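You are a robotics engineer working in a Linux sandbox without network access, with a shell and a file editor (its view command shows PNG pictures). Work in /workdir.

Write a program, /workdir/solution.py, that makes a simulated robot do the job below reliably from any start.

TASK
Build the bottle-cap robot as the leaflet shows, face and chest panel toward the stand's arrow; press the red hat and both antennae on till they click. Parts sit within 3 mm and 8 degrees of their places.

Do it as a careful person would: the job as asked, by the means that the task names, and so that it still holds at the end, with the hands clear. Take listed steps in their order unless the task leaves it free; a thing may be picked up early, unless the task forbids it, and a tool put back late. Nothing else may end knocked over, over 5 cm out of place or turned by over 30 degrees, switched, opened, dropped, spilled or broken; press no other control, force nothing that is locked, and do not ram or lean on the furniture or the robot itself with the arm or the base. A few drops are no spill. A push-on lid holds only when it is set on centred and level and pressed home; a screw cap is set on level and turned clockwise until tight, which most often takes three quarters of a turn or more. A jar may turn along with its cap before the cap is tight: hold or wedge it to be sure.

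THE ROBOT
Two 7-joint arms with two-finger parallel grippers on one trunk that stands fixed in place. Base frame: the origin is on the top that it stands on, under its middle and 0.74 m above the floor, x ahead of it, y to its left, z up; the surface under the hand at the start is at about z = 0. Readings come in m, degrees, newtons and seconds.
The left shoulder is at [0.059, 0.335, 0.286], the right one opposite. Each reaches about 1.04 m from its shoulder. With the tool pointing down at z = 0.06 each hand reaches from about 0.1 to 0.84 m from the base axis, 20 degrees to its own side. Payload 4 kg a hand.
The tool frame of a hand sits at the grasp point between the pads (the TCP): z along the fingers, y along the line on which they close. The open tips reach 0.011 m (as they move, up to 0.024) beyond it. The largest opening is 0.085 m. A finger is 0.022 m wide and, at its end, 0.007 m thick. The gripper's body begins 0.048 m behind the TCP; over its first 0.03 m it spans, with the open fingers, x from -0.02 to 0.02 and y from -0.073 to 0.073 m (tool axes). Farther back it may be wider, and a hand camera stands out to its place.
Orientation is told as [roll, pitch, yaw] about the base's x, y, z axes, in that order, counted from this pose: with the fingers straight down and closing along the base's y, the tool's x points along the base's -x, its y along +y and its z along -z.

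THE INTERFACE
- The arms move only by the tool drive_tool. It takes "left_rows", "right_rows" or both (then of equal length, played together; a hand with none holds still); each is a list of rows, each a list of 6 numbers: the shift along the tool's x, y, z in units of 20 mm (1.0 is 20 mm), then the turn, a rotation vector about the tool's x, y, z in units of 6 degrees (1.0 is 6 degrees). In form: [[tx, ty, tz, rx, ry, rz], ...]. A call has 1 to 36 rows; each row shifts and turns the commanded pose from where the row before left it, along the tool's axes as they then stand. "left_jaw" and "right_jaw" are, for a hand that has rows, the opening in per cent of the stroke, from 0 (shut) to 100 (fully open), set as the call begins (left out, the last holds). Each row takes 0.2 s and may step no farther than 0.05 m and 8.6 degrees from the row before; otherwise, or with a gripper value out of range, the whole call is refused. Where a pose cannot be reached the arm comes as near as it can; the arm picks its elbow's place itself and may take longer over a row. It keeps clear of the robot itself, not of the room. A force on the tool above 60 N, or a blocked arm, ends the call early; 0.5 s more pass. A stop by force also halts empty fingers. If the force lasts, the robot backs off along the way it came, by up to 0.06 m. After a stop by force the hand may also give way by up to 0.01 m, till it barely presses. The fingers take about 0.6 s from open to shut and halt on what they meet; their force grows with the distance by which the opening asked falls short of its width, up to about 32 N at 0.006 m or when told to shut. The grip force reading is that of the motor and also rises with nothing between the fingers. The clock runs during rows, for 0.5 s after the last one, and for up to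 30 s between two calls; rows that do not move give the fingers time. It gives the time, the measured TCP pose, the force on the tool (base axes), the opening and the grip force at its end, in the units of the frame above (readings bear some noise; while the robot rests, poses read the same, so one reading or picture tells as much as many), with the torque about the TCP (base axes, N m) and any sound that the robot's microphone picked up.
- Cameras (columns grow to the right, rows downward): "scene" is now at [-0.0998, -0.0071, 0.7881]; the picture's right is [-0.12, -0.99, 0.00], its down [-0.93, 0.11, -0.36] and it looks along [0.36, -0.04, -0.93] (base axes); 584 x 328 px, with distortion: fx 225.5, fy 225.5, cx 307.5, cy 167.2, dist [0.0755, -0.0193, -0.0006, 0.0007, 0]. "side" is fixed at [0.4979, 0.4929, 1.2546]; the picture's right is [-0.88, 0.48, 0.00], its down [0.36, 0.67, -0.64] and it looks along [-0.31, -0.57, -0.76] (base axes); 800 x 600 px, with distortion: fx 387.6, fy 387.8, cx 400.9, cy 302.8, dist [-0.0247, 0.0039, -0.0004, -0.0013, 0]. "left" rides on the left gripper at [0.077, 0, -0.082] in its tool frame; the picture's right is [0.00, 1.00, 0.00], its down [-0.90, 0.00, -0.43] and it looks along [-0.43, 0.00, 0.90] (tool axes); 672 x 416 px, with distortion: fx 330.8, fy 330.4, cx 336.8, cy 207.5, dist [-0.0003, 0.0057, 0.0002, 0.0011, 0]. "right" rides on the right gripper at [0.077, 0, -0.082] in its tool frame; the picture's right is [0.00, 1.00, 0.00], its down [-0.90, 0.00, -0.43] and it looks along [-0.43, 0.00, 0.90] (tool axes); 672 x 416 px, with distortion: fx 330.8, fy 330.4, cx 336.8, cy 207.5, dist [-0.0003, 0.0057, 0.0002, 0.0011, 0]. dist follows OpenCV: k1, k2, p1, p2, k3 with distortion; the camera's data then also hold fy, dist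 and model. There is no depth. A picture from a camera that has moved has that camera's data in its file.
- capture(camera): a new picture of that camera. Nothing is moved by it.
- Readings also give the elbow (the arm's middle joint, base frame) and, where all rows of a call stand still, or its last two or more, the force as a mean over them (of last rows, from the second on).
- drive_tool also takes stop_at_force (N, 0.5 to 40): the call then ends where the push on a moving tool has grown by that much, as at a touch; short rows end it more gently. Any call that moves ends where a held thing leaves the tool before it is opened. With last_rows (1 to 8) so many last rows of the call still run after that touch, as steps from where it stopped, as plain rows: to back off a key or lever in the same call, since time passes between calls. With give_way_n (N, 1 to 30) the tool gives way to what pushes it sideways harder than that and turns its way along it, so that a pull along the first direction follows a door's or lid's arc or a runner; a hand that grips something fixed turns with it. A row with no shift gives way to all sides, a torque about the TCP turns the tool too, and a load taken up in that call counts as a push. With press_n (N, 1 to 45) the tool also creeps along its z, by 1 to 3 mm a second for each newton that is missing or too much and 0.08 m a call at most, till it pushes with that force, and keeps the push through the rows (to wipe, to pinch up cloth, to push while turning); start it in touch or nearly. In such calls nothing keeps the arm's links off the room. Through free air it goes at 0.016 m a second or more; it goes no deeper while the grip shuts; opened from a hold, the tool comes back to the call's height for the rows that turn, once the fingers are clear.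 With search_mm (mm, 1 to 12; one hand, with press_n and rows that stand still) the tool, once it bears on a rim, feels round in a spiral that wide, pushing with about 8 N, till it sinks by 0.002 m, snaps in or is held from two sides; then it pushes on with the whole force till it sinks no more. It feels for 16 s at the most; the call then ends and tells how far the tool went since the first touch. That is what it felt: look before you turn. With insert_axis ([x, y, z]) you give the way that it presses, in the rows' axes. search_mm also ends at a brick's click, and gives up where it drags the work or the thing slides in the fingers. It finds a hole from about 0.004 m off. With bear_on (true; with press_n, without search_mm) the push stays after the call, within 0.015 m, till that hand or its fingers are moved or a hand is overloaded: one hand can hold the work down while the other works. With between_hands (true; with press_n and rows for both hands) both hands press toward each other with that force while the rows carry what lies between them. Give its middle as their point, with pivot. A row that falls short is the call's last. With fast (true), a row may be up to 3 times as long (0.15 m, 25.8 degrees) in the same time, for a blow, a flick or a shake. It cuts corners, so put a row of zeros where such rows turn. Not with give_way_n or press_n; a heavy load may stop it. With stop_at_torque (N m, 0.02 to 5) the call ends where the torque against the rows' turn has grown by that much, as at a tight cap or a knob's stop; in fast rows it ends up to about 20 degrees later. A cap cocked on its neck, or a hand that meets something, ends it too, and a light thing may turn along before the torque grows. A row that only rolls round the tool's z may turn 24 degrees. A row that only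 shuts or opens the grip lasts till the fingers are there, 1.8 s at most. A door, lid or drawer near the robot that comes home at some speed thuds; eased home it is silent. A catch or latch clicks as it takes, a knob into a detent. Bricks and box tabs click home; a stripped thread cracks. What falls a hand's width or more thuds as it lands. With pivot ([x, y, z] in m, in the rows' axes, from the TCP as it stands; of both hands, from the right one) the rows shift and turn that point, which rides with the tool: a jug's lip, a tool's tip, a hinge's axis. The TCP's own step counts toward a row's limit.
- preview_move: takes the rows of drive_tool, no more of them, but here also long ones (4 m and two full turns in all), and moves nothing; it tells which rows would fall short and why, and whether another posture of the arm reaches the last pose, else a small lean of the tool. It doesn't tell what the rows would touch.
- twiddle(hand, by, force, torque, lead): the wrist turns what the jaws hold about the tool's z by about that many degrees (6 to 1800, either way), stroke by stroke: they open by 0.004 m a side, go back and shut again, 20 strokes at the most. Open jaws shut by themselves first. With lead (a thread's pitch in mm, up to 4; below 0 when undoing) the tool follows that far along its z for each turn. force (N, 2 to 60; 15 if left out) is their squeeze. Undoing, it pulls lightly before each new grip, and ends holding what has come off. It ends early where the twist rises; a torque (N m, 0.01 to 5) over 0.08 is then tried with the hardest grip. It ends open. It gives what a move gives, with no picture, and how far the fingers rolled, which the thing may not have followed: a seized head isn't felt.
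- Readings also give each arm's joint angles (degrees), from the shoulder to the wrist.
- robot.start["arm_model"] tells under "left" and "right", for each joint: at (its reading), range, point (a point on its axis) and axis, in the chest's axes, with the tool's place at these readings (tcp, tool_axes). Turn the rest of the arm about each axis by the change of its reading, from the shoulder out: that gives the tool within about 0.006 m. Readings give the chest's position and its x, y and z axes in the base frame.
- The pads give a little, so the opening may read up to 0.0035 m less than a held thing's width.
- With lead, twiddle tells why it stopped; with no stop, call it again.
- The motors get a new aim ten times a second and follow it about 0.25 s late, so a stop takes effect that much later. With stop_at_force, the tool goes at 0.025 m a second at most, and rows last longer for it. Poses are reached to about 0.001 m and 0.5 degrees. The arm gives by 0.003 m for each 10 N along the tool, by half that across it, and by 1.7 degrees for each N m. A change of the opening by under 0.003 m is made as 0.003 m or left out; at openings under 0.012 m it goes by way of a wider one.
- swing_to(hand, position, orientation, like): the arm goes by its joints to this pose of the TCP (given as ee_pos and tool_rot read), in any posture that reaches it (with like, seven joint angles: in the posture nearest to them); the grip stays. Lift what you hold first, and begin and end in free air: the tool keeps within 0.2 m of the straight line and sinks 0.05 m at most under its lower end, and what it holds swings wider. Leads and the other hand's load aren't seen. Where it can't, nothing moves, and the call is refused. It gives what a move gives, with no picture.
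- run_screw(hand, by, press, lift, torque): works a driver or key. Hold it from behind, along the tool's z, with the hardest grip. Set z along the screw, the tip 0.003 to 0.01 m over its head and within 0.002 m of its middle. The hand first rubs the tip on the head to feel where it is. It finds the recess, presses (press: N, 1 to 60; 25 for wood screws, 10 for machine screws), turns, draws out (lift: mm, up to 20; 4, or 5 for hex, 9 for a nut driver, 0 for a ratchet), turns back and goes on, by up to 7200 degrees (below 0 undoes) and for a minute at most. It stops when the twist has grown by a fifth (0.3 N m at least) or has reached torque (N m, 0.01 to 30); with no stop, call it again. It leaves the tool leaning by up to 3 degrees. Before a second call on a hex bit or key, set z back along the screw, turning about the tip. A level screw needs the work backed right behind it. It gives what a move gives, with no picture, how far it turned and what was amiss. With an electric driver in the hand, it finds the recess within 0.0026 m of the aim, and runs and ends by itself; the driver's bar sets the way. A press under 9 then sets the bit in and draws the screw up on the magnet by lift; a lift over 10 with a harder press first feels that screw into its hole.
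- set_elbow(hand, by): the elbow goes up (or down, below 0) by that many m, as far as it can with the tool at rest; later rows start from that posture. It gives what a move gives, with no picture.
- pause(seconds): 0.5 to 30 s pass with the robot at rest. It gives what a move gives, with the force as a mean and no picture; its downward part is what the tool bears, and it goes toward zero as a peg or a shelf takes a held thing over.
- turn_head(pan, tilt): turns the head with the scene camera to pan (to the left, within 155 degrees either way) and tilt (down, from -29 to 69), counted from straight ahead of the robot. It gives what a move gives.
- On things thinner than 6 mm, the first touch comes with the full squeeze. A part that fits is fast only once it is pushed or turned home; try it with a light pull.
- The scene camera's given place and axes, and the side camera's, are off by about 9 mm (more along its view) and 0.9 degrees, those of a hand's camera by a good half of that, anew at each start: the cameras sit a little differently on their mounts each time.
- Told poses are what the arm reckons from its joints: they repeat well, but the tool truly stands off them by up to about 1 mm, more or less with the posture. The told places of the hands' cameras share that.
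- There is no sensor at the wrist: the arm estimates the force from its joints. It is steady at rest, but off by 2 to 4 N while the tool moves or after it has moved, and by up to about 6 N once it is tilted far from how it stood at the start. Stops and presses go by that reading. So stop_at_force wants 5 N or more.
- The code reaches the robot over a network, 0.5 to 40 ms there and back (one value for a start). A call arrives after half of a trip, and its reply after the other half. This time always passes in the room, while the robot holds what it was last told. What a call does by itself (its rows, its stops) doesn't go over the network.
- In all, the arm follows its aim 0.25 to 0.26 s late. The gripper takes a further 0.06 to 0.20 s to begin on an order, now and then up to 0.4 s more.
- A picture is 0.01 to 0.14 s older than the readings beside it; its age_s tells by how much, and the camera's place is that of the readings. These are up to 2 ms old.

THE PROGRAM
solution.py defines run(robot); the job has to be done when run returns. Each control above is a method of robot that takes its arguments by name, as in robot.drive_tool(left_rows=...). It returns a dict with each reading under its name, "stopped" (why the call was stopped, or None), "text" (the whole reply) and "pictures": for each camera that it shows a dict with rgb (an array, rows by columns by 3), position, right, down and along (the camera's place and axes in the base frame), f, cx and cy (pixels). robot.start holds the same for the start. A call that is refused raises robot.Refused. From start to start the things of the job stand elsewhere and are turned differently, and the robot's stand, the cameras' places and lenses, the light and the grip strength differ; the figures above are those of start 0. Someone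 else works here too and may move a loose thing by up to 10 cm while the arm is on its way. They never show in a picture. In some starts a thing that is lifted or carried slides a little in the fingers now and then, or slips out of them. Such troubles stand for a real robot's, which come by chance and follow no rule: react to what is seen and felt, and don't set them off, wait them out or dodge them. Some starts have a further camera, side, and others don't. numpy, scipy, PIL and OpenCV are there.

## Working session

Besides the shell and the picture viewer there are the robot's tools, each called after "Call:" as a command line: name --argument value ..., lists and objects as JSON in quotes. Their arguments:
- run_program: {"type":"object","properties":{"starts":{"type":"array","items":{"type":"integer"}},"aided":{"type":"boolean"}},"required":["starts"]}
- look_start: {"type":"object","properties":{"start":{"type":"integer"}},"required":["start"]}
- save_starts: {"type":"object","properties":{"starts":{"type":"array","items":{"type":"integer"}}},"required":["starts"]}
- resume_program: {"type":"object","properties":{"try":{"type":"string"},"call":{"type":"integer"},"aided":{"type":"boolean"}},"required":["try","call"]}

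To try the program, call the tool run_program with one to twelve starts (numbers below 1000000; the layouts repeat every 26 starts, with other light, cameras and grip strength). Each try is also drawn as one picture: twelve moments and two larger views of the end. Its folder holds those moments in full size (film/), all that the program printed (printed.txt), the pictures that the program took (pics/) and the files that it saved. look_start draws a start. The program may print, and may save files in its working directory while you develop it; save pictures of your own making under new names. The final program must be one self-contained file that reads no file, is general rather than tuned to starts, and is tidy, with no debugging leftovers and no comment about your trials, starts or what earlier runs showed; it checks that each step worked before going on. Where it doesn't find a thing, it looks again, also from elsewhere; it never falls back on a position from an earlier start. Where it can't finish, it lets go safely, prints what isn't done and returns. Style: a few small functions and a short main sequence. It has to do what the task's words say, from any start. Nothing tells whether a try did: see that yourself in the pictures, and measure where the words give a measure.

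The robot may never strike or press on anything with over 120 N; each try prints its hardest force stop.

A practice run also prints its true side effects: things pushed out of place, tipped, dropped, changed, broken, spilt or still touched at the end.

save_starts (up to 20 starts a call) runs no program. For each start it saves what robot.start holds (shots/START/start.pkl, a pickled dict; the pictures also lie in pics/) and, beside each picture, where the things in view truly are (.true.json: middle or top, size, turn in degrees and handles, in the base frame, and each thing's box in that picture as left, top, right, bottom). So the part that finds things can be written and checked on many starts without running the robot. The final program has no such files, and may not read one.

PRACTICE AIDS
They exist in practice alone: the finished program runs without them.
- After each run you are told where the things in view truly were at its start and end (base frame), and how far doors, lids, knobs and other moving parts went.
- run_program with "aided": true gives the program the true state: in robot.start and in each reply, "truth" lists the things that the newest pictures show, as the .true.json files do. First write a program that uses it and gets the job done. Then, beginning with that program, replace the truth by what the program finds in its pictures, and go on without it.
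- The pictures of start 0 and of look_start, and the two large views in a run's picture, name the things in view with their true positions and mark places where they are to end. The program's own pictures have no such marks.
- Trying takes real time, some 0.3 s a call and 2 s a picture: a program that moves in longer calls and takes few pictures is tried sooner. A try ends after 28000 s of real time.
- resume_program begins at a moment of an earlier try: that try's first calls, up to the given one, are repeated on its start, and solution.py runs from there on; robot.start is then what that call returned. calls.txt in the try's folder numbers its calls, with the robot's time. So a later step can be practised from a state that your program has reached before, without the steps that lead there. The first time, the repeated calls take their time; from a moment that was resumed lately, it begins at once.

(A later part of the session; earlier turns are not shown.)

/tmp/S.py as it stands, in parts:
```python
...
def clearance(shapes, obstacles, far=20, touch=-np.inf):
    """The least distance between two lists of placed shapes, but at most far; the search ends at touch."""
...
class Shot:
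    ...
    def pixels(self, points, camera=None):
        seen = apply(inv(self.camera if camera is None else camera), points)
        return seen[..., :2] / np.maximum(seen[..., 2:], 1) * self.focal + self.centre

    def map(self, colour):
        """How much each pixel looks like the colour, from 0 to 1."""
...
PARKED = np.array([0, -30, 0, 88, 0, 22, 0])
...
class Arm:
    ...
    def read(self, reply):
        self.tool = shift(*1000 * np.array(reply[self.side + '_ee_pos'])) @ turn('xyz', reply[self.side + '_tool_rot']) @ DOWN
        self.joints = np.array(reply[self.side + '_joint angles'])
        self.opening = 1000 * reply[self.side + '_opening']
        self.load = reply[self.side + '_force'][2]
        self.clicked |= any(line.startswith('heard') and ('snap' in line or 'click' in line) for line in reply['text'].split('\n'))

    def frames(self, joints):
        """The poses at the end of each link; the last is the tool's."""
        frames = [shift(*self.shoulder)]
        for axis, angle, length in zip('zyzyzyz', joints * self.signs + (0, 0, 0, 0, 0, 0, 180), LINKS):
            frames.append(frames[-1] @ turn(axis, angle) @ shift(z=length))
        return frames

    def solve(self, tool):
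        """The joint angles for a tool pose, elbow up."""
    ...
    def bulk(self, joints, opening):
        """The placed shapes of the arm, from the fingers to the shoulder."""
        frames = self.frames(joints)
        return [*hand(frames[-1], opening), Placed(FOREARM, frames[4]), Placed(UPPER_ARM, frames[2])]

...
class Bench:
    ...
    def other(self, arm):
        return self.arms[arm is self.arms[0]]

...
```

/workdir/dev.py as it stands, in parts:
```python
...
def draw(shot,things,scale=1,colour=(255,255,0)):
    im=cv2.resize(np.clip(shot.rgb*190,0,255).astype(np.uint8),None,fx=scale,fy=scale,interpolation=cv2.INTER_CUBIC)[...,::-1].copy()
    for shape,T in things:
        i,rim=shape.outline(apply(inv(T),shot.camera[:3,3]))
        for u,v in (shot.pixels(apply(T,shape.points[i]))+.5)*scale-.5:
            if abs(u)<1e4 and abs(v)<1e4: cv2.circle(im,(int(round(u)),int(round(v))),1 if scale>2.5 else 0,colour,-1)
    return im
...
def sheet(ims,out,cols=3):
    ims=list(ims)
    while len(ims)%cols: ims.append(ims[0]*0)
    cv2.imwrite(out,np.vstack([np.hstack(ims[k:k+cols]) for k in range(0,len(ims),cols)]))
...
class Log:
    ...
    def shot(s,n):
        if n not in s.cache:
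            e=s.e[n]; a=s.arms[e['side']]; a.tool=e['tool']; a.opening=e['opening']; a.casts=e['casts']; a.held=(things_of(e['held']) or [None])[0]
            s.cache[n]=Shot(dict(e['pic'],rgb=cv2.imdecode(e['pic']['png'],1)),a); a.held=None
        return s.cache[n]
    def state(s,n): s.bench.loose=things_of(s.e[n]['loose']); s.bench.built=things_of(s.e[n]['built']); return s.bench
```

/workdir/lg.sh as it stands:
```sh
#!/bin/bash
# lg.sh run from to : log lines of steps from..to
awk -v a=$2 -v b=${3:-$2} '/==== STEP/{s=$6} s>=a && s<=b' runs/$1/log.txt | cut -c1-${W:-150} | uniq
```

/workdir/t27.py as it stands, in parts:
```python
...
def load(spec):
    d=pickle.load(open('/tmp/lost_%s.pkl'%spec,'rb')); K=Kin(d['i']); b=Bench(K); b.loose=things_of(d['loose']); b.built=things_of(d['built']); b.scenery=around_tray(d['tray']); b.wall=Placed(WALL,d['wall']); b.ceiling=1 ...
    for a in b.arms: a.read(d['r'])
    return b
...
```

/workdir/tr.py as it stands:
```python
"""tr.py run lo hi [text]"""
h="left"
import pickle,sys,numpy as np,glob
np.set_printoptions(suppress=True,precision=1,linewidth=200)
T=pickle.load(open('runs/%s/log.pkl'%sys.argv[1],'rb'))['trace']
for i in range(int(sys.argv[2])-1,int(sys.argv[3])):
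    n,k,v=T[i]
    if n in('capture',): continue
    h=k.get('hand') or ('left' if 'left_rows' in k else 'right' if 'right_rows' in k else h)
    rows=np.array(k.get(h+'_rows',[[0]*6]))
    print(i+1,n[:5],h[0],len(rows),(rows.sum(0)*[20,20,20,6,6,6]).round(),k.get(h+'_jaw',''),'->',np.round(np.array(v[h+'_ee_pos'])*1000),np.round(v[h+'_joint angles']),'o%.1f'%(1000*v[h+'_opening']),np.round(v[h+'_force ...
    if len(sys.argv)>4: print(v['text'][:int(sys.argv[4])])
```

```bash
cd /workdir && python3 tr.py 016_start18 624 640 300; ./lg.sh 016_start18 14 14 | grep -v '^       ' | cut -c1-200 | head -20
```

```text
624 drive l 2 [-15.  -1. -15.   0.   0.   0.]  -> [ 255. -178.  256.] [ 88.  22.  -0. 108.  63.  42.  73.] o25.2 [ 0. -0.  0.] 
time: 933.7
left_ee_pos: [0.2551, -0.1784, 0.2557]
left_tool_rot: [-2.9, -44.6, -26.4]
left_force: [0.2, -0.2, 0.1]
left_moment: [0.01, 0.27, 0.09]
left_opening: 0.0252
left_grasp_force: 0.0
left_joint angles: [88.4, 21.8, -0.4, 107.8, 62.6, 42.4, 73.3]
left_elbow: [0.0699, 0.174, 0.6772]
right_ee_p
625 pause l 1 [0 0 0 0 0 0]  -> [ 255. -178.  255.] [ 88.  22.  -0. 108.  63.  42.  73.] o25.2 [ 0. -0.  0.] 
time: 934.7
left_ee_pos: [0.255, -0.1785, 0.2553]
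left_tool_rot: [-2.9, -44.6, -26.5]
left_force: [0.2, -0.1, 0.0]
left_mean force: [0.19, -0.09, 0.0]
left_moment: [0.01, 0.26, 0.09]
left_opening: 0.0252
left_grasp_force: 0.1
left_joint angles: [88.4, 21.8, -0.4, 107.9, 62.7, 42.4, 73.2]
left_elbow:
627 drive l 3 [-50.  36. -25.   0.  -0.   0.]  -> [ 288. -154.  307.] [ 82.  15.  -2. 107.  56.  43.  86.] o25.2 [ 1. -0. -0.] 
time: 936.0
left_ee_pos: [0.288, -0.1545, 0.3073]
left_tool_rot: [-3.0, -44.5, -26.4]
left_force: [1.0, -0.2, -0.3]
left_moment: [0.0, 0.22, 0.16]
left_opening: 0.0252
left_grasp_force: 0.0
left_joint angles: [82.0, 14.9, -1.9, 106.7, 56.2, 43.2, 86.3]
left_elbow: [0.0801, 0.2229, 0.6921]
right_ee_p
628 pause l 1 [0 0 0 0 0 0]  -> [ 288. -154.  307.] [ 82.  15.  -2. 107.  56.  43.  86.] o25.2 [ 1. -0. -1.] 
time: 937.0
left_ee_pos: [0.288, -0.1545, 0.307]
left_tool_rot: [-2.9, -44.6, -26.4]
left_force: [1.0, -0.3, -0.6]
left_mean force: [0.88, -0.28, -0.53]
left_moment: [-0.04, 0.3, 0.17]
left_opening: 0.0252
left_grasp_force: 0.0
left_joint angles: [82.1, 15.0, -1.9, 106.7, 56.3, 43.3, 86.2]
left_elbo
630 swing l 1 [0 0 0 0 0 0]  -> [499.  40. 558.] [45. -8.  2. 97. 29. 33. 43.] o25.2 [ 1.  1. -0.] 
time: 951.8
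left_ee_pos: [0.4991, 0.0405, 0.5575]
left_tool_rot: [-60.9, 12.5, 71.8]
left_force: [1.0, 1.1, -0.4]
left_moment: [-0.15, 0.2, -0.05]
left_opening: 0.0252
left_grasp_force: 0.1
left_joint angles: [44.6, -7.6, 2.3, 97.3, 29.0, 33.0, 42.7]
left_elbow: [0.024, 0.373, 0.7031]
right_ee_pos: 
631 swing l 1 [0 0 0 0 0 0]  -> [518. 105. 637.] [ 29. -12.  -3.  94.  23.  30.  30.] o25.2 [ 2. -0. -0.] stopped (left hand): the arm was blocked; the commanded pose is now th
time: 954.2
left_ee_pos: [0.5185, 0.1046, 0.6367]
left_tool_rot: [-66.3, 33.3, 83.4]
left_force: [1.8, -0.1, -0.3]
left_moment: [-0.15, 0.19, 0.18]
left_opening: 0.0252
left_grasp_force: 0.1
left_joint angles: [29.3, -12.0, -3.2, 94.0, 22.9, 30.2, 29.5]
left_elbow: [-0.0141, 0.378, 0.697]
right_ee_p
632 swing l 1 [0 0 0 0 0 0]  -> [521. 134. 666.] [ 27. -14.  -2.  93.  21.  29.  25.] o25.2 [1. 2. 0.] stopped (left hand): the arm was blocked (upper arm on something outsi
time: 967.2
left_ee_pos: [0.5208, 0.1345, 0.6659]
left_tool_rot: [-68.0, 41.2, 86.8]
left_force: [1.2, 1.5, 0.5]
left_moment: [-0.08, 0.37, -0.02]
left_opening: 0.0252
left_grasp_force: 0.0
left_joint angles: [27.0, -14.1, -1.7, 93.2, 20.8, 29.2, 24.9]
left_elbow: [-0.0289, 0.381, 0.6941]
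right_ee_p
633 swing l 1 [0 0 0 0 0 0]  -> [524. 147. 676.] [ 26. -14.  -1.  93.  20.  29.  22.] o25.2 [ 1. -0. -1.] stopped (left hand): the arm was blocked (upper arm on something outsi
time: 980.6
left_ee_pos: [0.5236, 0.1466, 0.6755]
left_tool_rot: [-68.3, 44.8, 88.6]
left_force: [0.8, -0.3, -1.4]
left_moment: [-0.37, 0.07, 0.23]
left_opening: 0.0252
left_grasp_force: 0.0
left_joint angles: [25.6, -14.5, -1.4, 92.8, 20.0, 28.7, 22.5]
left_elbow: [-0.0329, 0.3811, 0.6932]
right_ee
634 swing l 1 [0 0 0 0 0 0]  -> [526. 144. 681.] [ 23. -14.  -4.  92.  21.  28.  18.] o25.2 [ 0. -0. -0.] stopped (left hand): the arm was blocked (upper arm on something outsi
time: 994.2
left_ee_pos: [0.5264, 0.1445, 0.6809]
left_tool_rot: [-68.3, 47.4, 89.9]
left_force: [0.3, -0.1, -0.4]
left_moment: [-0.23, 0.37, 0.19]
left_opening: 0.0252
left_grasp_force: 0.1
left_joint angles: [23.3, -14.0, -3.6, 92.1, 21.0, 28.4, 18.3]
left_elbow: [-0.032, 0.3759, 0.6941]
right_ee_
635 swing l 1 [0 0 0 0 0 0]  -> [421. 330. 871.] [  1. -30.   1.  88.   1.  22.  -1.] o25.2 [-0.  0. -1.] 
time: 1007.8
left_ee_pos: [0.4207, 0.3303, 0.8707]
left_tool_rot: [-179.6, 79.9, 0.3]
left_force: [-0.4, 0.3, -0.7]
left_moment: [-0.31, 0.17, 0.0]
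left_opening: 0.0252
left_grasp_force: 0.1
left_joint angles: [1.2, -30.1, 0.6, 88.1, 1.2, 21.9, -0.7]
left_elbow: [-0.1511, 0.3401, 0.65]
right_ee_pos:
636 drive r 3 [0 0 0 0 0 0] 65.41176470588236 -> [ 421. -330.  870.] [  0. -30.   0.  88.   1.  22.  -1.] o56.0 [-4.  1. -1.] 
time: 1009.1
left_ee_pos: [0.4213, 0.3301, 0.8703]
left_tool_rot: [-179.3, 80.0, 0.6]
left_force: [-0.5, 0.4, -0.6]
left_mean force: [-0.46, 0.41, -0.61]
left_moment: [-0.3, 0.18, -0.01]
left_opening: 0.0252
left_grasp_force: 0.2
left_joint angles: [1.1, -30.0, 0.6, 88.1, 1.3, 21.9, -0.7]
left_elbow
637 swing r 1 [0 0 0 0 0 0]  -> [ 194. -470.   91.] [-51.  20.   2. 137.  -7.  38.  -7.] o56.0 [ 0. -1. -0.] 
time: 1012.9
left_ee_pos: [0.4212, 0.3301, 0.8703]
left_tool_rot: [-179.3, 80.0, 0.6]
left_force: [-0.4, 0.4, -0.7]
left_moment: [-0.31, 0.16, -0.02]
left_opening: 0.0252
left_grasp_force: 0.2
left_joint angles: [1.1, -30.0, 0.6, 88.1, 1.3, 21.9, -0.7]
left_elbow: [-0.15, 0.3401, 0.65]
right_ee_pos:
638 pause r 1 [0 0 0 0 0 0]  -> [ 195. -470.   91.] [-51.  20.   2. 137.  -7.  38.  -7.] o56.0 [ 0. -1. -0.] 
time: 1013.9
left_ee_pos: [0.4212, 0.3301, 0.8703]
left_tool_rot: [-179.3, 80.0, 0.6]
left_force: [-0.5, 0.4, -0.7]
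left_mean force: [-0.46, 0.42, -0.64]
left_moment: [-0.31, 0.17, -0.01]
left_opening: 0.0252
left_grasp_force: 0.0
left_joint angles: [1.1, -30.0, 0.6, 88.1, 1.3, 21.9, -0.7]
left_elbo
640 drive r 3 [ -0. -70.   0.  -0.  -0.   0.]  -> [ 258. -442.   92.] [-40.  22.  -1. 132. -11.  39. -18.] o56.0 [-1. -1.  0.] 
time: 1015.9
left_ee_pos: [0.4213, 0.33, 0.8703]
left_tool_rot: [-179.3, 80.0, 0.6]
left_force: [-0.5, 0.4, -0.6]
left_moment: [-0.31, 0.18, -0.02]
left_opening: 0.0252
left_grasp_force: 0.1
left_joint angles: [1.1, -30.0, 0.6, 88.1, 1.3, 21.9, -0.7]
left_elbow: [-0.15, 0.3401, 0.65]
right_ee_pos: [
[629 937s #139] ==== STEP 14 antenna
[629 937s #139] TAKE antenna right cost 10.3 [ 245.  -496.2   12.5] yaw -156.0 tilt 90.3 tilt 15/nan w 41.6 open 55.6
[631 954s #139]     swing_to [] stopped (left hand): the arm was blocked; the commanded pose is now the measured one
[631 954s #139] SNAG the left arm was held up
[631 954s #139] TAKE antenna right cost 10.3 [ 245.  -496.2   12.5] yaw -156.0 tilt 90.3 tilt 15/nan w 41.6 open 55.6
[632 967s #139]     swing_to [] stopped (left hand): the arm was blocked (upper arm on something outside); the commanded pose is now the measured one
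[632 967s #139] SNAG the left arm was held up
[632 967s #139] TAKE antenna right cost 10.3 [ 245.  -496.2   12.5] yaw -156.0 tilt 90.3 tilt 15/nan w 41.6 open 55.6
[633 981s #139]     swing_to [] stopped (left hand): the arm was blocked (upper arm on something outside); the commanded pose is now the measured one
[633 981s #139] SNAG the left arm was held up
[633 981s #139] TAKE antenna right cost 10.3 [ 245.  -496.2   12.5] yaw -156.0 tilt 90.3 tilt 15/nan w 41.6 open 55.6
[634 994s #139]     swing_to [] stopped (left hand): the arm was blocked (upper arm on something outside); the commanded pose is now the measured one
[634 994s #139] SNAG the left arm was held up
[634 994s #139] TAKE antenna right cost 10.3 [ 245.  -496.2   12.5] yaw -156.0 tilt 90.3 tilt 15/nan w 41.6 open 55.6
[645 1019s #142] review [139, 140, 141] antenna missing [] tray [ 286.1 -473.2    0.7] yaw -90.9
[647 1022s #142]   push short 1.0 [-1.  -0.3  0. ] z 32.0 load 1.0 open 56.0
[649 1025s #142] taken, opening 41.3
[649 1025s #142] LAY DOWN
[651 1030s #142]   push short 0.8 [-0.5 -0.6  0.2] z 32.5 load 0.8 open 41.3
[653 1033s #142] TAKE antenna right cost 6.0 [ 333.7 -573.5   13.2] yaw -90.8 tilt 89.9 tilt 45/45 w 11.6 open 25.6
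```

```bash
cd /workdir && grep -l blocked runs/0{1[1-9]}*/log.txt; python3 - <<'EOF'
from dev import *
L=Log('016_start8'); print(L.trace[598][2]['text'][-500:])
b=L.state(136); a=L.arms['left']; a.read(L.trace[598][2]); o=L.arms['right']
for j in (a.joints,a.solve(a.tool)):
  print(j,a.frames(j)[5][:3,3],a.frames(j)[2][:3,3])
  for n,s in zip(('fingers','palm','wrist','fore','upper'),a.bulk(j,25)):
    print(n,[round(clearance([s],[t],150)) for t in b.trunk+o.bulk(PARKED,85)])
import re
from collections import Counter
for f in sorted(glob.glob('runs/01[1-9]*/log.pkl')):
    T=pickle.load(open(f,'rb'))['trace']
    c=[(i+1,l[:100]) for i,(n,k,v) in enumerate(T) for l in v['text'].split('\n') if 'out of reach' in l or 'fell short' in l]
    if c: print(f,len(c),[i for i,_ in c][:12],c[0][1])
EOF
```

```text
.008 m and 0.0 degrees)
right_ee_pos: [0.4211, -0.33, 0.8701]
right_tool_rot: [180.0, 80.0, -0.1]
right_force: [-0.9, 2.4, -4.0]
right_moment: [0.53, -0.52, -0.18]
right_opening: 0.0329
right_grasp_force: 0.1
right_joint angles: [0.2, -30.0, 0.2, 88.1, 0.3, 22.0, -0.1]
right_elbow: [-0.1509, -0.3361, 0.6501]
left joints allow a turn about the tool's z of: [0.0, 0.0]
chest position: [-0.0001, 0.0, 0.2859]
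chest axes: [[1.0, 0.0, 0.0], [0.0, 1.0, 0.0], [0.0, 0.0, 1.0]]
head pan, tilt: [-7.9, 57.7]
[ 84.3  51.8   2.2 103.6 -21.7 -22.7  10.1] [ 117.49 -127.94  260.33] [ 92.84   0.95 545.93]
fingers [10, 150, 150, 150, 150, 150, 150, 111]
palm [18, 150, 150, 150, 150, 150, 150, 57]
wrist [27, 150, 55, 150, 150, 150, 150, 71]
fore [61, 150, 59, 150, 150, 150, 150, 77]
upper [150, -47, 43, 150, 150, 150, 150, 150]
[ 82.95  51.89   0.   103.54 -24.46 -23.38  13.85] [ 116.66 -128.29  259.57] [100.62   1.41 545.41]
fingers [10, 150, 150, 150, 150, 150, 150, 111]
palm [18, 150, 150, 150, 150, 150, 150, 58]
wrist [26, 150, 54, 150, 150, 150, 150, 71]
fore [60, 150, 61, 150, 150, 150, 150, 77]
upper [150, -45, 49, 150, 150, 150, 150, 150]
runs/011_start1/log.pkl 23 [374, 375, 377, 378, 379, 380, 381, 382, 383, 384, 385, 386] right hand out of reach, approached as far as the arm can: row 1 (row 1: joint 6, 7 at its end (1 is
runs/015_start13/log.pkl 2 [569, 570] left hand out of reach, approached as far as the arm can: row 23 (row 23: the arm would meet the oth
runs/016_start8/log.pkl 26 [599, 600, 601, 607, 608, 609, 615, 616, 617, 623, 624, 625] left hand out of reach, approached as far as the arm can: row 3 (row 3: the arm would meet the robotgrep: runs/0{1[1-9]}*/log.txt: No such file or directory
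```

```bash
cd /workdir && ./lg.sh 016_start23 11 11 | grep -v '^       ' | cut -c1-170 | head -24;  ./lg.sh 016_start23 11 11 | tail -8 | cut -c1-200; ./lg.sh 016_start12 14 14 | tail -12 | cut -c1-160
```

```text
[442 673s #102] ==== STEP 11 head
[442 673s #102] TAKE head right cost 1.5 [ 331.4 -552.7   22. ] yaw -90.5 tilt 0.2 tilt 0/0 w 42.0 open 56.0
[463 714s #108] review [102, 103, 104, 105, 106, 107] head missing [] tray [ 284.5 -465.9    1.1] yaw -90.6
[465 719s #108]   push short 0.5 [-0.5 -0.3 -0.1] z 46.1 load 0.2 open 56.7
[467 722s #108] taken, opening 42.0
[468 723s #108]     drive_tool [] stopped in row 5 (right hand): the held thing left the tool; the commanded pose is now the measured one
[468 723s #108] SNAG the head slipped out of the fingers
[477 740s #111] review [108, 109, 110] None missing ['head'] tray [ 284.  -465.5   -0.1] yaw -90.5
[486 762s #114] review [111, 112, 113] None missing ['head'] tray [ 284.4 -465.7   -0.4] yaw -90.6
[495 782s #117] review [114, 115, 116] None missing ['head'] tray [ 284.1 -464.2   -1. ] yaw -90.6
[504 803s #120] review [117, 118, 119] None missing ['head'] tray [ 284.6 -466.4   -1. ] yaw -90.7
[513 822s #123] review [120, 121, 122] None missing ['head'] tray [ 283.4 -464.9   -0.2] yaw -90.4
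[522 844s #126] review [123, 124, 125] None missing ['head'] tray [ 285.3 -466.8   -1.1] yaw -90.8
[533 866s #129] review [126, 127, 128] None missing ['head'] tray [ 284.2 -467.9   -0.4] yaw -90.6
[544 888s #132] review [129, 130, 131] None missing ['head'] tray [ 283.5 -466.7   -0.6] yaw -90.5
[556 911s #135] review [132, 133, 134] None missing ['head'] tray [ 282.4 -465.4   -0.7] yaw -90.3
[572 935s #138] review [135, 136, 137] None missing ['head'] tray [ 284.6 -467.6   -2.7] yaw -90.5
[582 954s #141] review [138, 139, 140] None missing ['head'] tray [ 286.3 -467.9   -1.6] yaw -91.0
[591 974s #144] review [141, 142, 143] None missing ['head'] tray [ 285.8 -468.9   -1.8] yaw -90.4
[603 998s #147] review [144, 145, 146] None missing ['head'] tray [ 282.6 -467.5   -1. ] yaw -90.6
[612 1020s #150] review [147, 148, 149] None missing ['head'] tray [ 282.6 -467.5   -1. ] yaw -90.6
[627 1049s #153] review [150, 151, 152] None missing ['head'] tray [ 284.4 -468.1   -1.8] yaw -90.9
[639 1072s #156] review [153, 154, 155] None missing ['head'] tray [ 284.4 -468.1   -1.8] yaw -90.9
[658 1110s #159] review [156, 157, 158] None missing ['head'] tray [ 284.4 -468.1   -1.8] yaw -90.9
[1390 2646s #352] SNAG the left arm has no free way
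[1393 2655s #352]     swing_to [] stopped (left hand): the arm was blocked; the commanded pose is now the measured one
[1393 2655s #352] SNAG the left arm was held up
[1394 2656s #352]     swing_to [] stopped (left hand): the arm was blocked (upper arm on something outside); the commanded pose is now the measured on
[1394 2656s #352] SNAG the left arm was held up
[1395 2658s #352]     swing_to [] stopped (left hand): the arm was blocked; the commanded pose is now the measured one
[1395 2658s #352] SNAG the left arm was held up
[1396 2660s #352] END cpu 216 pictures 352
[761 1106s #171]   push short 2.9 [-0.4  1.2  2.6] z 207.6 load 9.4 open 11.5
[762 1107s #171] pressed True [ 297.1 -180.4  208.3]
[769 1112s #173] locate [171, 172] ['body', 'head']
       stand [ 317.7 -214.8   -1.5] yaw 113.7 tilt 0.2 0.00/0 0.00/0
       body [ 318.8 -215.    78.8] yaw 116.1 tilt 0.3 0.62/98 0.00/0
       head [ 319.6 -215.   155.5] yaw 116.0 tilt 1.1 0.43/150 0.53/79
[769 1112s #173] in place True [171, 172] [ 1.   0.2 -0.4] [ 0.2 -0.1  1.2] 0.75/58 0.86/74
[780 1137s #176] locate [173, 174, 175] ['stand', 'body', 'head']
       stand [ 319.7 -216.6   -3.9] yaw 113.7 tilt 0.2 0.76/77 0.81/114 0.82/70
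       body [ 320.6 -216.5   76.8] yaw 115.5 tilt 0.4 0.38/79 0.49/136 0.30/78
       head [ 320.5 -217.4  155.2] yaw 116.0 tilt 0.8 0.58/130 0.57/105 0.55/132
[781 1144s #176] END cpu 70 pictures 176
```

View /workdir/runs/016_start23/film.png

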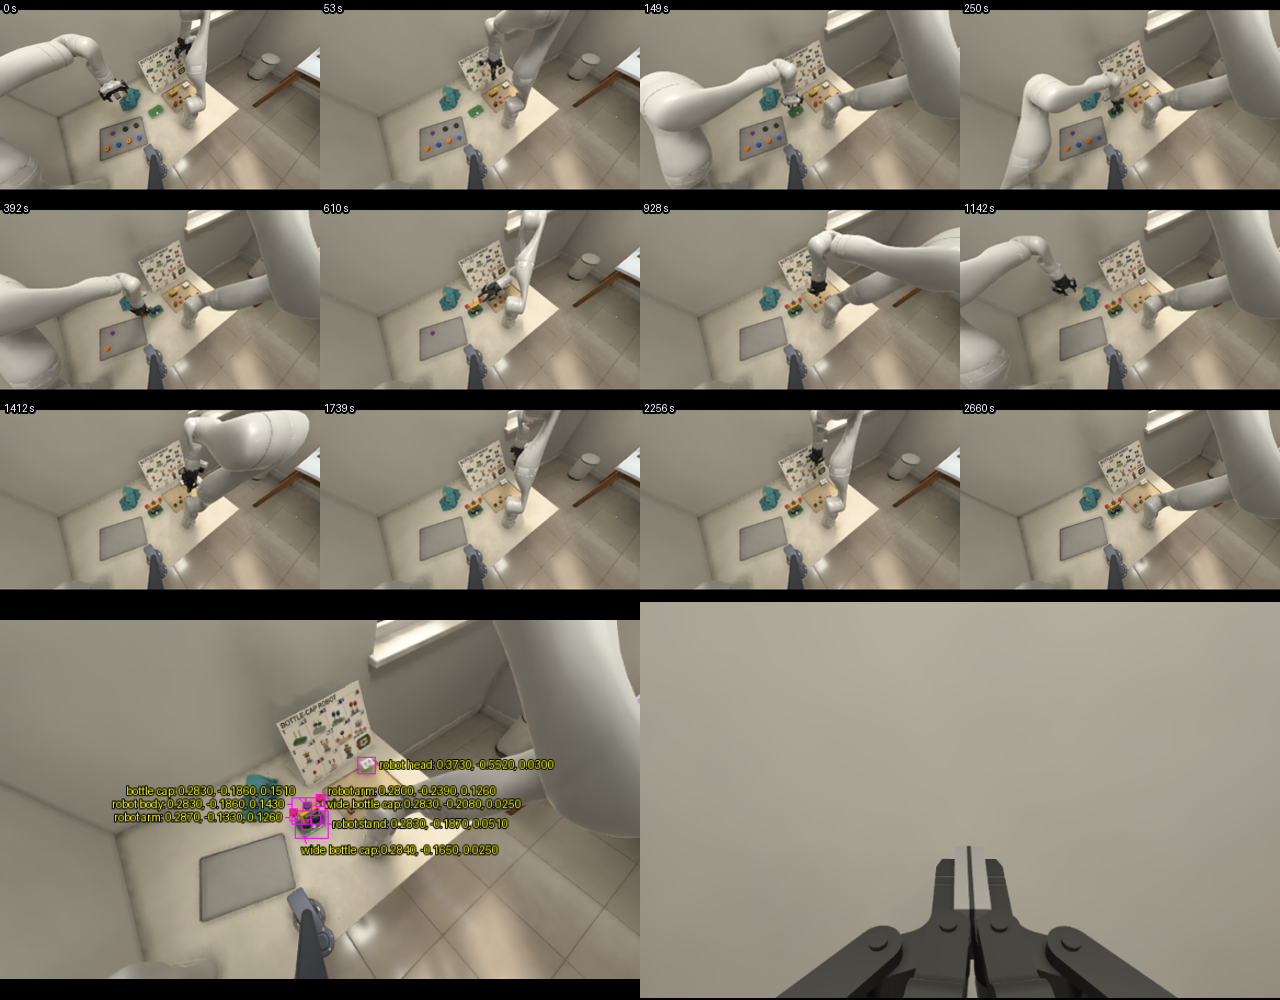

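```bash
cd /workdir && cat vw.py | head -30; python3 - <<'EOF'
from dev import *
L=Log('016_start23'); ims=[]
for n in (107,108,109,110,111,112):
    s=L.shot(n); c=s.pixels(np.array([360,-552,25.])); im=draw(s,[],2.5)
    ims.append(cv2.getRectSubPix(im,(420,420),tuple(map(float,c*2.5))))
sheet(ims,'v/a.png')
for i in range(464,470):
    n,k,v=L.trace[i]; print(i+1,n,np.round(np.array(v['right_ee_pos'])*1000),v['right_opening'],v['right_grasp_force'],v['right_force'],v['time'],v['stopped'])
EOF
grep -l blocked runs/01[1-9]*/log.txt; grep -h -B3 -A3 "slipped" runs/01[1-9]*/log.txt | grep -v '^    ' | cut -c1-150
```

```text
"""vw.py out run:n[:mode] ... ; mode h = zoom on held, f = full, sN = zoom on seat of step N"""
from dev import *
logs={}; ims=[]; SZ=int(os.environ.get('SZ',400))
for a in sys.argv[2:]:
    r,n,*m=a.split(':'); n=int(n); m=m[0] if m else 'f'
    L=logs.get(r) or logs.setdefault(r,Log(r)); sh=L.shot(n); b=L.state(n); e=L.e[n]
    if m=='h':
        t=things_of(e['held'])[0]; im=zoom(sh,t.shape,e['tool']@t.pose,SZ,2.0)
    elif m[0]=='s':
        st=STEPS[int(m[1:])-1]; im=zoom(sh,st.kind.shape,b.seat(st),SZ,1.8)
    else:
        im=draw(sh,[(t.shape,t.pose) for t in b.loose+b.built]+[(t.shape,e['tool']@t.pose) for t in things_of(e['held'])] if m=='f' else [])[::-1,::-1].copy()
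    cv2.putText(im,a,(4,14),0,.45,(0,0,255),1); ims.append(im)
sheet(ims,'v/%s.png'%sys.argv[1],int(os.environ.get('COLS',4 if ims[0].shape[0]==ims[0].shape[1] else 2)))
465 drive_tool [ 331. -552.   46.] 0.0567 0.1 [2.4, -0.7, 0.2] 719.1 None
466 drive_tool [ 332. -552.   46.] 0.042 28.9 [0.4, 0.7, -0.1] 720.6 None
467 drive_tool [ 331. -552.   62.] 0.042 28.8 [1.9, -0.2, -3.1] 721.5 None
468 drive_tool [ 330. -552.  166.] 0.0 23.2 [2.8, 0.0, -1.9] 723.1 stopped in row 5 (right hand): the held thing left the tool; the commanded pose is now the measured one
469 swing_to [ 389. -553.  234.] 0.0 23.0 [0.2, 0.2, -2.3] 728.1 None
470 pause [ 389. -553.  234.] 0.0 23.3 [0.2, 0.4, -2.1] 729.1 None
runs/016_start18/log.txt
runs/016_start23/log.txt
[341 535s #80]   push short 0.2 [-0.1 -0.1  0. ] z 78.5 load 1.4 open 43.7
[343 538s #80] taken, opening 27.4
[344 547s #80]     swing_to [] stopped (left hand): the held thing left the tool; the commanded pose is now the measured one
[344 547s #80] SNAG the arm slipped out of the fingers
[344 547s #80] TAKE arm right cost 8.9 [ 285.2 -532.7   11.2] yaw -158.3 tilt 78.1 tilt 3/15 w 12.0 open 26.0
[356 569s #83] review [80, 81, 82] arm missing ['arm'] tray [ 333.4 -416.     2.7] yaw -90.3
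--
[494 772s #110]   push short 0.7 [-0.3  0.1  0.6] z 46.6 load -0.7 open 55.9
[496 774s #110] taken, opening 42.2
[497 776s #110] SNAG the head slipped out of the fingers
[498 776s #110]     swing_to [] stopped (right hand): the held thing left the tool; the commanded pose is now the measured one
[498 776s #110] SNAG the right arm was held up
[507 792s #113] review [110, 111, 112] None missing [] tray [ 284.1 -264.9    0. ] yaw -90.2
--
[661 1034s #145] SNAG the right arm has no free way
[662 1044s #145] LAY DOWN
[667 1056s #145]     drive_tool [] stopped in row 7 (right hand): the force on the tool changed by as much as was asked; the commanded pose now lies o
[667 1056s #145] SNAG the antenna slipped out of the fingers
[668 1057s #145]     drive_tool [] stopped in row 2 (right hand): the held thing left the tool; the commanded pose is now the measured one
[677 1075s #148] review [145, 146, 147] None missing [] tray [ 283.3 -264.8    0.2] yaw -90.9
[677 1075s #148] TAKE antenna left cost 9.9 [ 300.  -226.5    7.7] yaw -91.9 tilt 88.8 tilt 1/0 w 41.6 open 55.6
--
[465 719s #108]   push short 0.5 [-0.5 -0.3 -0.1] z 46.1 load 0.2 open 56.7
[467 722s #108] taken, opening 42.0
[468 723s #108]     drive_tool [] stopped in row 5 (right hand): the held thing left the tool; the commanded pose is now the measured one
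[468 723s #108] SNAG the head slipped out of the fingers
[477 740s #111] review [108, 109, 110] None missing ['head'] tray [ 284.  -465.5   -0.1] yaw -90.5
[486 762s #114] review [111, 112, 113] None missing ['head'] tray [ 284.4 -465.7   -0.4] yaw -90.6
[495 782s #117] review [114, 115, 116] None missing ['head'] tray [ 284.1 -464.2   -1. ] yaw -90.6
```

View /workdir/v/a.png

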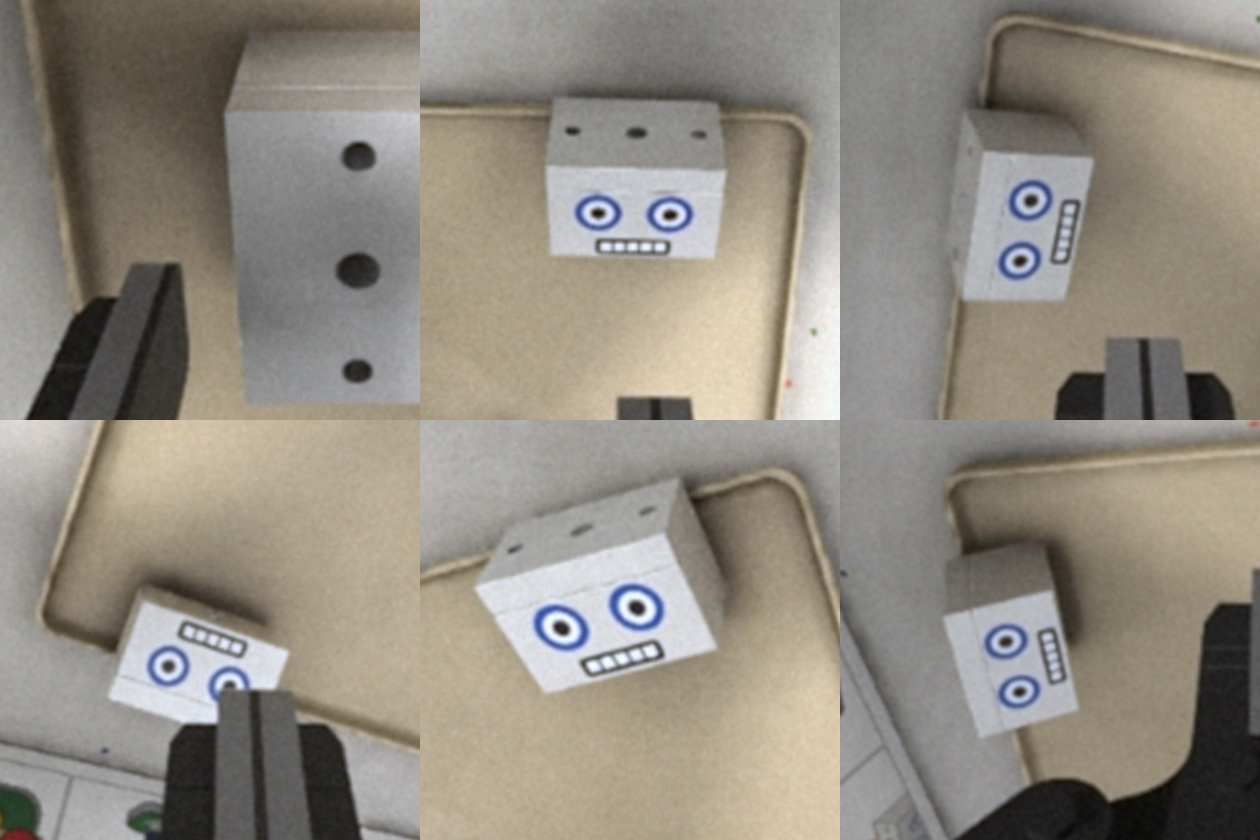

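```bash
cd /workdir && python3 - <<'EOF'
from dev import *
L=Log('016_start8'); t=L.trace[598][2]['text']; i=t.index('out of reach'); print(t[i-20:i+330])
L=Log('015_start13'); t=L.trace[568][2]['text']; i=t.index('out of reach'); print(t[i-20:i+330])
b=L.state(127); a=L.arms['left']; a.read(L.trace[568][2]); o=L.arms['right']; o.read(L.trace[568][2])
for n,s in zip(('fingers','palm','wrist','fore','upper'),a.bulk(a.joints,18)):
    print(n,[round(clearance([s],[t],150)) for t in b.trunk+o.bulk(o.joints,85)])
# closest approaches to the other arm's base and upper arm that were reached without complaint
out=[]
for f in sorted(glob.glob('runs/01[1-9]*/log.pkl')):
    T=pickle.load(open(f,'rb'))['trace']
    for i,(n,k,v) in enumerate(T):
        if n not in ('drive_tool','swing_to'): continue
        h=k.get('hand') or ('left' if 'left_rows' in k else 'right'); a=L.arms[h]; o=b.other(a); a.read(v); o.read(v)
        if norm(a.tool[:2,3]-o.shoulder[:2])<260 or norm(a.tool[:2,3]-a.shoulder[:2])<170 or norm(a.tool[:2,3])<150:
            sh=a.bulk(a.joints,a.opening)[:3]
            c=[[round(clearance([s],[t],99)) for s in sh] for t in b.trunk]
            if np.min(c)<45: out.append((np.min(c),f[5:16],i+1,h,c,'reach' in v['text']))
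seen=set()
for o in sorted(out):
    if (o[1],o[5],o[0]//6) not in seen: print(o); seen.add((o[1],o[5],o[0]//6))
EOF
```

```text
8, 0.546]
left hand out of reach, approached as far as the arm can: row 3 (row 3: the arm would meet the robot's body; short by 0.008 m and 0.0 degrees)
right_ee_pos: [0.4211, -0.33, 0.8701]
right_tool_rot: [180.0, 80.0, -0.1]
right_force: [-0.9, 2.4, -4.0]
right_moment: [0.53, -0.52, -0.18]
right_opening: 0.0329
right_grasp_force: 0.1
right_joint 
, 0.6681]
left hand out of reach, approached as far as the arm can: row 23 (row 23: the arm would meet the other arm; short by 0.004 m and 0.0 degrees)
right_ee_pos: [0.4212, -0.33, 0.87]
right_tool_rot: [179.9, 80.1, 0.1]
right_force: [-1.5, -1.8, 0.4]
right_moment: [-0.15, 0.0, 0.34]
right_opening: 0.0562
right_grasp_force: 0.1
right_joint angles
fingers [9, 150, 128, 150, 150, 150, 150, 17]
palm [26, 150, 110, 150, 150, 150, 150, 32]
wrist [43, 150, 115, 150, 150, 150, 150, 48]
fore [150, 150, 63, 150, 149, 150, 150, 139]
upper [150, -25, 59, 150, 150, 150, 150, 150]
(np.int64(3), '016_start8/', 644, 'left', [[3, 11, 19], [99, 99, 99], [99, 99, 56]], True)
(np.int64(3), '016_start8/', 645, 'left', [[3, 11, 19], [99, 99, 99], [99, 99, 56]], False)
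(np.int64(6), '012_start5/', 225, 'right', [[99, 99, 99], [57, 6, 52], [99, 99, 99]], False)
(np.int64(7), '015_start13', 563, 'left', [[7, 7, 23], [99, 99, 99], [99, 99, 99]], False)
(np.int64(8), '016_start21', 543, 'left', [[8, 9, 37], [99, 99, 99], [99, 99, 99]], False)
(np.int64(9), '015_start13', 569, 'left', [[9, 26, 43], [99, 99, 99], [99, 99, 99]], True)
(np.int64(9), '015_start14', 593, 'left', [[9, 13, 51], [99, 99, 99], [79, 60, 38]], False)
(np.int64(10), '016_start17', 531, 'right', [[10, 15, 31], [99, 99, 99], [99, 99, 99]], False)
(np.int64(10), '016_start23', 649, 'right', [[99, 99, 99], [99, 99, 99], [41, 10, 26]], False)
(np.int64(10), '016_start8/', 599, 'left', [[10, 18, 27], [99, 99, 99], [99, 99, 55]], True)
(np.int64(10), '016_start8/', 603, 'left', [[10, 19, 28], [99, 99, 99], [99, 99, 59]], False)
(np.int64(11), '011_start0/', 557, 'left', [[34, 36, 75], [99, 99, 99], [60, 31, 11]], False)
(np.int64(11), '016_start12', 598, 'right', [[11, 22, 41], [99, 99, 99], [99, 99, 99]], False)
(np.int64(11), '016_start24', 376, 'right', [[11, 23, 40], [99, 99, 99], [99, 99, 99]], False)
(np.int64(12), '012_start1/', 587, 'left', [[17, 32, 12], [99, 99, 99], [99, 99, 99]], False)
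(np.int64(12), '012_start5/', 256, 'right', [[99, 99, 99], [12, 25, 26], [99, 99, 99]], False)
(np.int64(12), '015_start13', 389, 'left', [[13, 12, 30], [99, 99, 99], [99, 99, 99]], False)
(np.int64(12), '015_start14', 378, 'right', [[12, 19, 32], [99, 99, 99], [99, 99, 99]], False)
(np.int64(12), '016_start21', 549, 'left', [[12, 15, 37], [99, 99, 99], [99, 99, 99]], False)
(np.int64(12), '016_start23', 565, 'right', [[49, 12, 33], [99, 99, 99], [99, 99, 99]], False)
(np.int64(12), '016_start8/', 627, 'left', [[12, 21, 29], [99, 99, 99], [99, 99, 61]], False)
(np.int64(12), '016_start8/', 642, 'left', [[12, 20, 29], [99, 99, 99], [99, 99, 57]], True)
(np.int64(13), '011_start0/', 551, 'left', [[36, 39, 99], [99, 99, 99], [58, 33, 13]], False)
(np.int64(13), '015_start9/', 624, 'right', [[13, 19, 37], [99, 99, 99], [99, 99, 99]], False)
(np.int64(13), '016_start18', 618, 'left', [[99, 99, 99], [99, 99, 99], [99, 78, 13]], False)
(np.int64(13), '016_start19', 493, 'left', [[14, 13, 41], [99, 99, 99], [99, 99, 99]], False)
(np.int64(13), '016_start24', 562, 'left', [[13, 16, 52], [99, 99, 99], [99, 99, 99]], False)
(np.int64(14), '015_start11', 178, 'right', [[99, 99, 99], [14, 27, 32], [99, 99, 99]], False)
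(np.int64(14), '016_start11', 251, 'right', [[99, 99, 99], [14, 29, 27], [99, 99, 99]], False)
(np.int64(15), '012_start3/', 369, 'right', [[19, 15, 51], [99, 99, 99], [99, 99, 99]], False)
(np.int64(15), '015_start15', 249, 'right', [[99, 99, 99], [15, 28, 29], [99, 99, 99]], False)
(np.int64(18), '012_start5/', 355, 'left', [[21, 18, 29], [99, 99, 99], [99, 58, 95]], False)
(np.int64(18), '015_start13', 560, 'left', [[18, 19, 39], [99, 99, 99], [88, 79, 83]], False)
(np.int64(18), '015_start14', 382, 'right', [[18, 67, 90], [99, 99, 99], [99, 99, 99]], False)
(np.int64(18), '015_start16', 610, 'left', [[77, 18, 67], [99, 99, 99], [99, 99, 99]], False)
(np.int64(18), '016_start11', 248, 'right', [[99, 99, 99], [18, 30, 30], [99, 99, 99]], False)
(np.int64(18), '016_start12', 597, 'right', [[18, 70, 91], [99, 99, 99], [99, 99, 99]], False)
(np.int64(18), '016_start23', 683, 'left', [[99, 99, 99], [99, 99, 99], [24, 18, 46]], False)
(np.int64(18), '016_start24', 191, 'right', [[99, 99, 99], [66, 18, 64], [99, 99, 99]], False)
(np.int64(19), '012_start1/', 591, 'left', [[19, 33, 20], [99, 99, 99], [99, 99, 99]], False)
(np.int64(19), '015_start9/', 638, 'right', [[19, 48, 59], [99, 99, 99], [99, 99, 99]], False)
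(np.int64(19), '016_start18', 617, 'left', [[99, 99, 99], [99, 99, 99], [99, 81, 19]], False)
(np.int64(19), '016_start19', 492, 'left', [[19, 34, 56], [99, 99, 99], [99, 99, 99]], False)
(np.int64(20), '015_start7/', 618, 'left', [[51, 20, 76], [99, 99, 99], [99, 99, 99]], False)
(np.int64(20), '016_start17', 534, 'right', [[20, 25, 45], [99, 99, 99], [99, 99, 99]], False)
(np.int64(21), '015_start11', 219, 'right', [[99, 99, 99], [96, 21, 79], [99, 99, 99]], False)
(np.int64(22), '011_start0/', 559, 'left', [[35, 38, 74], [99, 99, 99], [59, 40, 22]], False)
(np.int64(22), '015_start15', 180, 'right', [[99, 99, 99], [22, 34, 33], [99, 99, 99]], False)
(np.int64(24), '012_start5/', 557, 'left', [[61, 24, 40], [99, 99, 99], [99, 99, 99]], False)
(np.int64(24), '015_start11', 216, 'right', [[99, 99, 99], [98, 24, 82], [99, 99, 99]], False)
(np.int64(24), '015_start13', 214, 'right', [[99, 99, 99], [42, 24, 35], [99, 99, 99]], False)
(np.int64(24), '015_start14', 745, 'left', [[24, 29, 62], [99, 99, 99], [99, 99, 99]], False)
(np.int64(24), '015_start16', 184, 'right', [[99, 99, 99], [24, 41, 38], [99, 99, 99]], False)
(np.int64(24), '015_start7/', 177, 'right', [[99, 99, 99], [24, 40, 37], [99, 99, 99]], False)
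(np.int64(24), '016_start11', 621, 'left', [[24, 31, 59], [99, 99, 99], [99, 96, 99]], False)
(np.int64(24), '016_start19', 504, 'left', [[24, 31, 37], [99, 99, 99], [99, 99, 99]], False)
(np.int64(24), '016_start23', 819, 'right', [[24, 26, 30], [99, 99, 99], [99, 99, 99]], False)
(np.int64(24), '016_start24', 617, 'left', [[61, 24, 37], [99, 99, 99], [99, 99, 99]], False)
(np.int64(25), '015_start15', 626, 'right', [[25, 29, 45], [99, 99, 99], [99, 99, 99]], False)
(np.int64(25), '015_start9/', 627, 'right', [[25, 32, 49], [99, 99, 99], [99, 99, 99]], False)
(np.int64(27), '016_start18', 605, 'left', [[99, 27, 78], [99, 99, 99], [99, 99, 99]], False)
(np.int64(28), '016_start12', 604, 'right', [[28, 41, 56], [99, 99, 99], [99, 99, 99]], False)
(np.int64(29), '015_start10', 59, 'left', [[99, 29, 85], [99, 99, 99], [99, 99, 99]], False)
(np.int64(29), '016_start25', 251, 'right', [[99, 99, 99], [58, 29, 44], [99, 99, 99]], False)
(np.int64(30), '012_start3/', 328, 'right', [[46, 30, 56], [99, 99, 99], [99, 99, 99]], False)
(np.int64(30), '015_start11', 185, 'right', [[99, 99, 99], [30, 44, 44], [99, 99, 99]], False)
(np.int64(30), '015_start13', 181, 'right', [[99, 99, 99], [49, 30, 68], [99, 99, 99]], False)
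(np.int64(30), '015_start15', 221, 'right', [[99, 99, 99], [63, 30, 75], [99, 99, 99]], False)
(np.int64(30), '015_start7/', 628, 'left', [[32, 30, 61], [99, 99, 99], [99, 99, 99]], False)
(np.int64(30), '015_start9/', 609, 'right', [[30, 32, 54], [99, 99, 99], [99, 99, 99]], False)
(np.int64(30), '016_start11', 185, 'right', [[99, 99, 99], [30, 43, 45], [99, 99, 99]], False)
(np.int64(30), '016_start18', 610, 'left', [[80, 84, 85], [99, 99, 99], [99, 98, 30]], False)
(np.int64(30), '016_start21', 357, 'right', [[46, 30, 51], [99, 99, 99], [99, 99, 99]], False)
(np.int64(30), '016_start22', 324, 'right', [[46, 30, 51], [99, 99, 99], [99, 99, 99]], False)
(np.int64(30), '016_start23', 628, 'right', [[30, 36, 44], [99, 99, 99], [99, 63, 99]], False)
(np.int64(31), '011_start0/', 545, 'left', [[99, 99, 99], [99, 99, 99], [31, 43, 44]], False)
(np.int64(31), '015_start16', 378, 'right', [[31, 46, 99], [99, 99, 99], [73, 53, 59]], False)
(np.int64(31), '016_start17', 327, 'right', [[47, 31, 53], [99, 99, 99], [99, 99, 99]], False)
(np.int64(31), '016_start20', 331, 'right', [[47, 31, 56], [99, 99, 99], [99, 99, 99]], False)
(np.int64(31), '016_start25', 330, 'right', [[46, 31, 52], [99, 99, 99], [99, 99, 99]], False)
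(np.int64(32), '011_start4/', 312, 'right', [[47, 32, 57], [99, 99, 99], [99, 99, 99]], False)
(np.int64(32), '012_start5/', 382, 'right', [[67, 32, 52], [99, 99, 99], [99, 36, 83]], False)
(np.int64(32), '016_start24', 650, 'left', [[99, 99, 99], [99, 99, 99], [99, 99, 32]], False)
(np.int64(33), '015_start14', 519, 'left', [[69, 33, 42], [99, 99, 99], [99, 99, 99]], False)
(np.int64(35), '012_start1/', 582, 'left', [[35, 46, 45], [99, 99, 99], [99, 99, 99]], False)
(np.int64(35), '016_start8/', 647, 'left', [[35, 43, 58], [99, 99, 99], [99, 99, 66]], False)
(np.int64(36), '012_start1/', 585, 'left', [[36, 47, 46], [99, 99, 99], [99, 99, 99]], False)
(np.int64(36), '012_start2/', 588, 'right', [[36, 51, 56], [99, 99, 99], [99, 99, 99]], False)
(np.int64(36), '012_start5/', 160, 'right', [[99, 99, 99], [79, 36, 91], [99, 99, 99]], False)
(np.int64(36), '012_start7/', 180, 'right', [[99, 99, 99], [53, 36, 76], [99, 99, 99]], False)
(np.int64(36), '015_start10', 84, 'left', [[72, 36, 48], [99, 99, 99], [99, 99, 99]], False)
(np.int64(36), '015_start14', 723, 'left', [[71, 36, 64], [99, 99, 99], [99, 99, 99]], False)
(np.int64(36), '015_start16', 256, 'left', [[99, 99, 99], [52, 36, 64], [99, 99, 99]], False)
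(np.int64(36), '015_start7/', 640, 'left', [[59, 50, 36], [99, 99, 99], [99, 99, 84]], False)
(np.int64(36), '016_start8/', 646, 'left', [[36, 44, 58], [99, 99, 99], [99, 99, 65]], False)
(np.int64(37), '011_start0/', 269, 'left', [[99, 99, 99], [51, 37, 65], [99, 99, 99]], False)
(np.int64(37), '015_start15', 186, 'right', [[99, 99, 99], [37, 56, 55], [99, 99, 99]], False)
(np.int64(37), '015_start9/', 647, 'right', [[37, 59, 99], [99, 99, 99], [99, 99, 99]], False)
(np.int64(37), '016_start23', 688, 'left', [[99, 99, 99], [99, 99, 99], [86, 37, 99]], False)
(np.int64(37), '016_start24', 185, 'right', [[99, 99, 99], [99, 37, 99], [99, 99, 99]], False)
(np.int64(38), '015_start11', 370, 'right', [[38, 53, 64], [99, 99, 99], [53, 43, 45]], False)
(np.int64(38), '016_start12', 416, 'right', [[54, 38, 62], [99, 99, 99], [99, 99, 99]], False)
(np.int64(38), '016_start17', 540, 'right', [[73, 38, 60], [99, 99, 99], [99, 99, 99]], False)
(np.int64(38), '016_start19', 542, 'right', [[38, 40, 65], [99, 99, 99], [99, 99, 99]], False)
(np.int64(39), '016_start11', 370, 'right', [[39, 52, 66], [99, 99, 99], [54, 45, 46]], False)
(np.int64(40), '016_start22', 354, 'right', [[56, 40, 69], [99, 99, 99], [99, 99, 99]], False)
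(np.int64(41), '016_start21', 551, 'left', [[63, 41, 87], [99, 99, 99], [99, 99, 99]], False)
(np.int64(42), '011_start0/', 234, 'right', [[99, 99, 99], [83, 42, 97], [99, 99, 99]], False)
(np.int64(42), '012_start1/', 699, 'right', [[42, 44, 68], [99, 99, 99], [99, 99, 99]], False)
(np.int64(42), '012_start7/', 232, 'right', [[99, 99, 99], [79, 42, 99], [99, 99, 99]], False)
(np.int64(42), '015_start11', 373, 'right', [[42, 56, 69], [99, 99, 99], [52, 43, 45]], False)
(np.int64(42), '015_start13', 640, 'right', [[42, 48, 68], [99, 99, 99], [99, 99, 99]], False)
(np.int64(42), '016_start11', 374, 'right', [[42, 56, 69], [99, 99, 99], [52, 43, 46]], False)
(np.int64(42), '016_start12', 336, 'right', [[99, 99, 99], [79, 42, 99], [99, 86, 99]], False)
(np.int64(42), '016_start17', 546, 'right', [[42, 51, 59], [99, 99, 99], [99, 99, 99]], False)
(np.int64(42), '016_start8/', 596, 'left', [[42, 51, 65], [99, 99, 99], [99, 99, 74]], False)
(np.int64(43), '015_start14', 760, 'left', [[53, 43, 72], [99, 99, 99], [99, 99, 99]], False)
(np.int64(43), '015_start16', 187, 'right', [[99, 99, 99], [43, 63, 64], [99, 99, 99]], False)
(np.int64(43), '016_start19', 545, 'right', [[43, 46, 71], [99, 99, 99], [99, 99, 99]], False)
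(np.int64(44), '011_start4/', 245, 'right', [[99, 99, 99], [99, 44, 99], [92, 88, 97]], False)
(np.int64(44), '016_start21', 580, 'left', [[77, 44, 55], [99, 99, 99], [99, 99, 99]], False)
(np.int64(44), '016_start22', 228, 'left', [[87, 44, 99], [99, 99, 99], [99, 99, 99]], False)
(np.int64(44), '016_start23', 615, 'right', [[45, 44, 59], [99, 99, 99], [90, 89, 96]], False)
```

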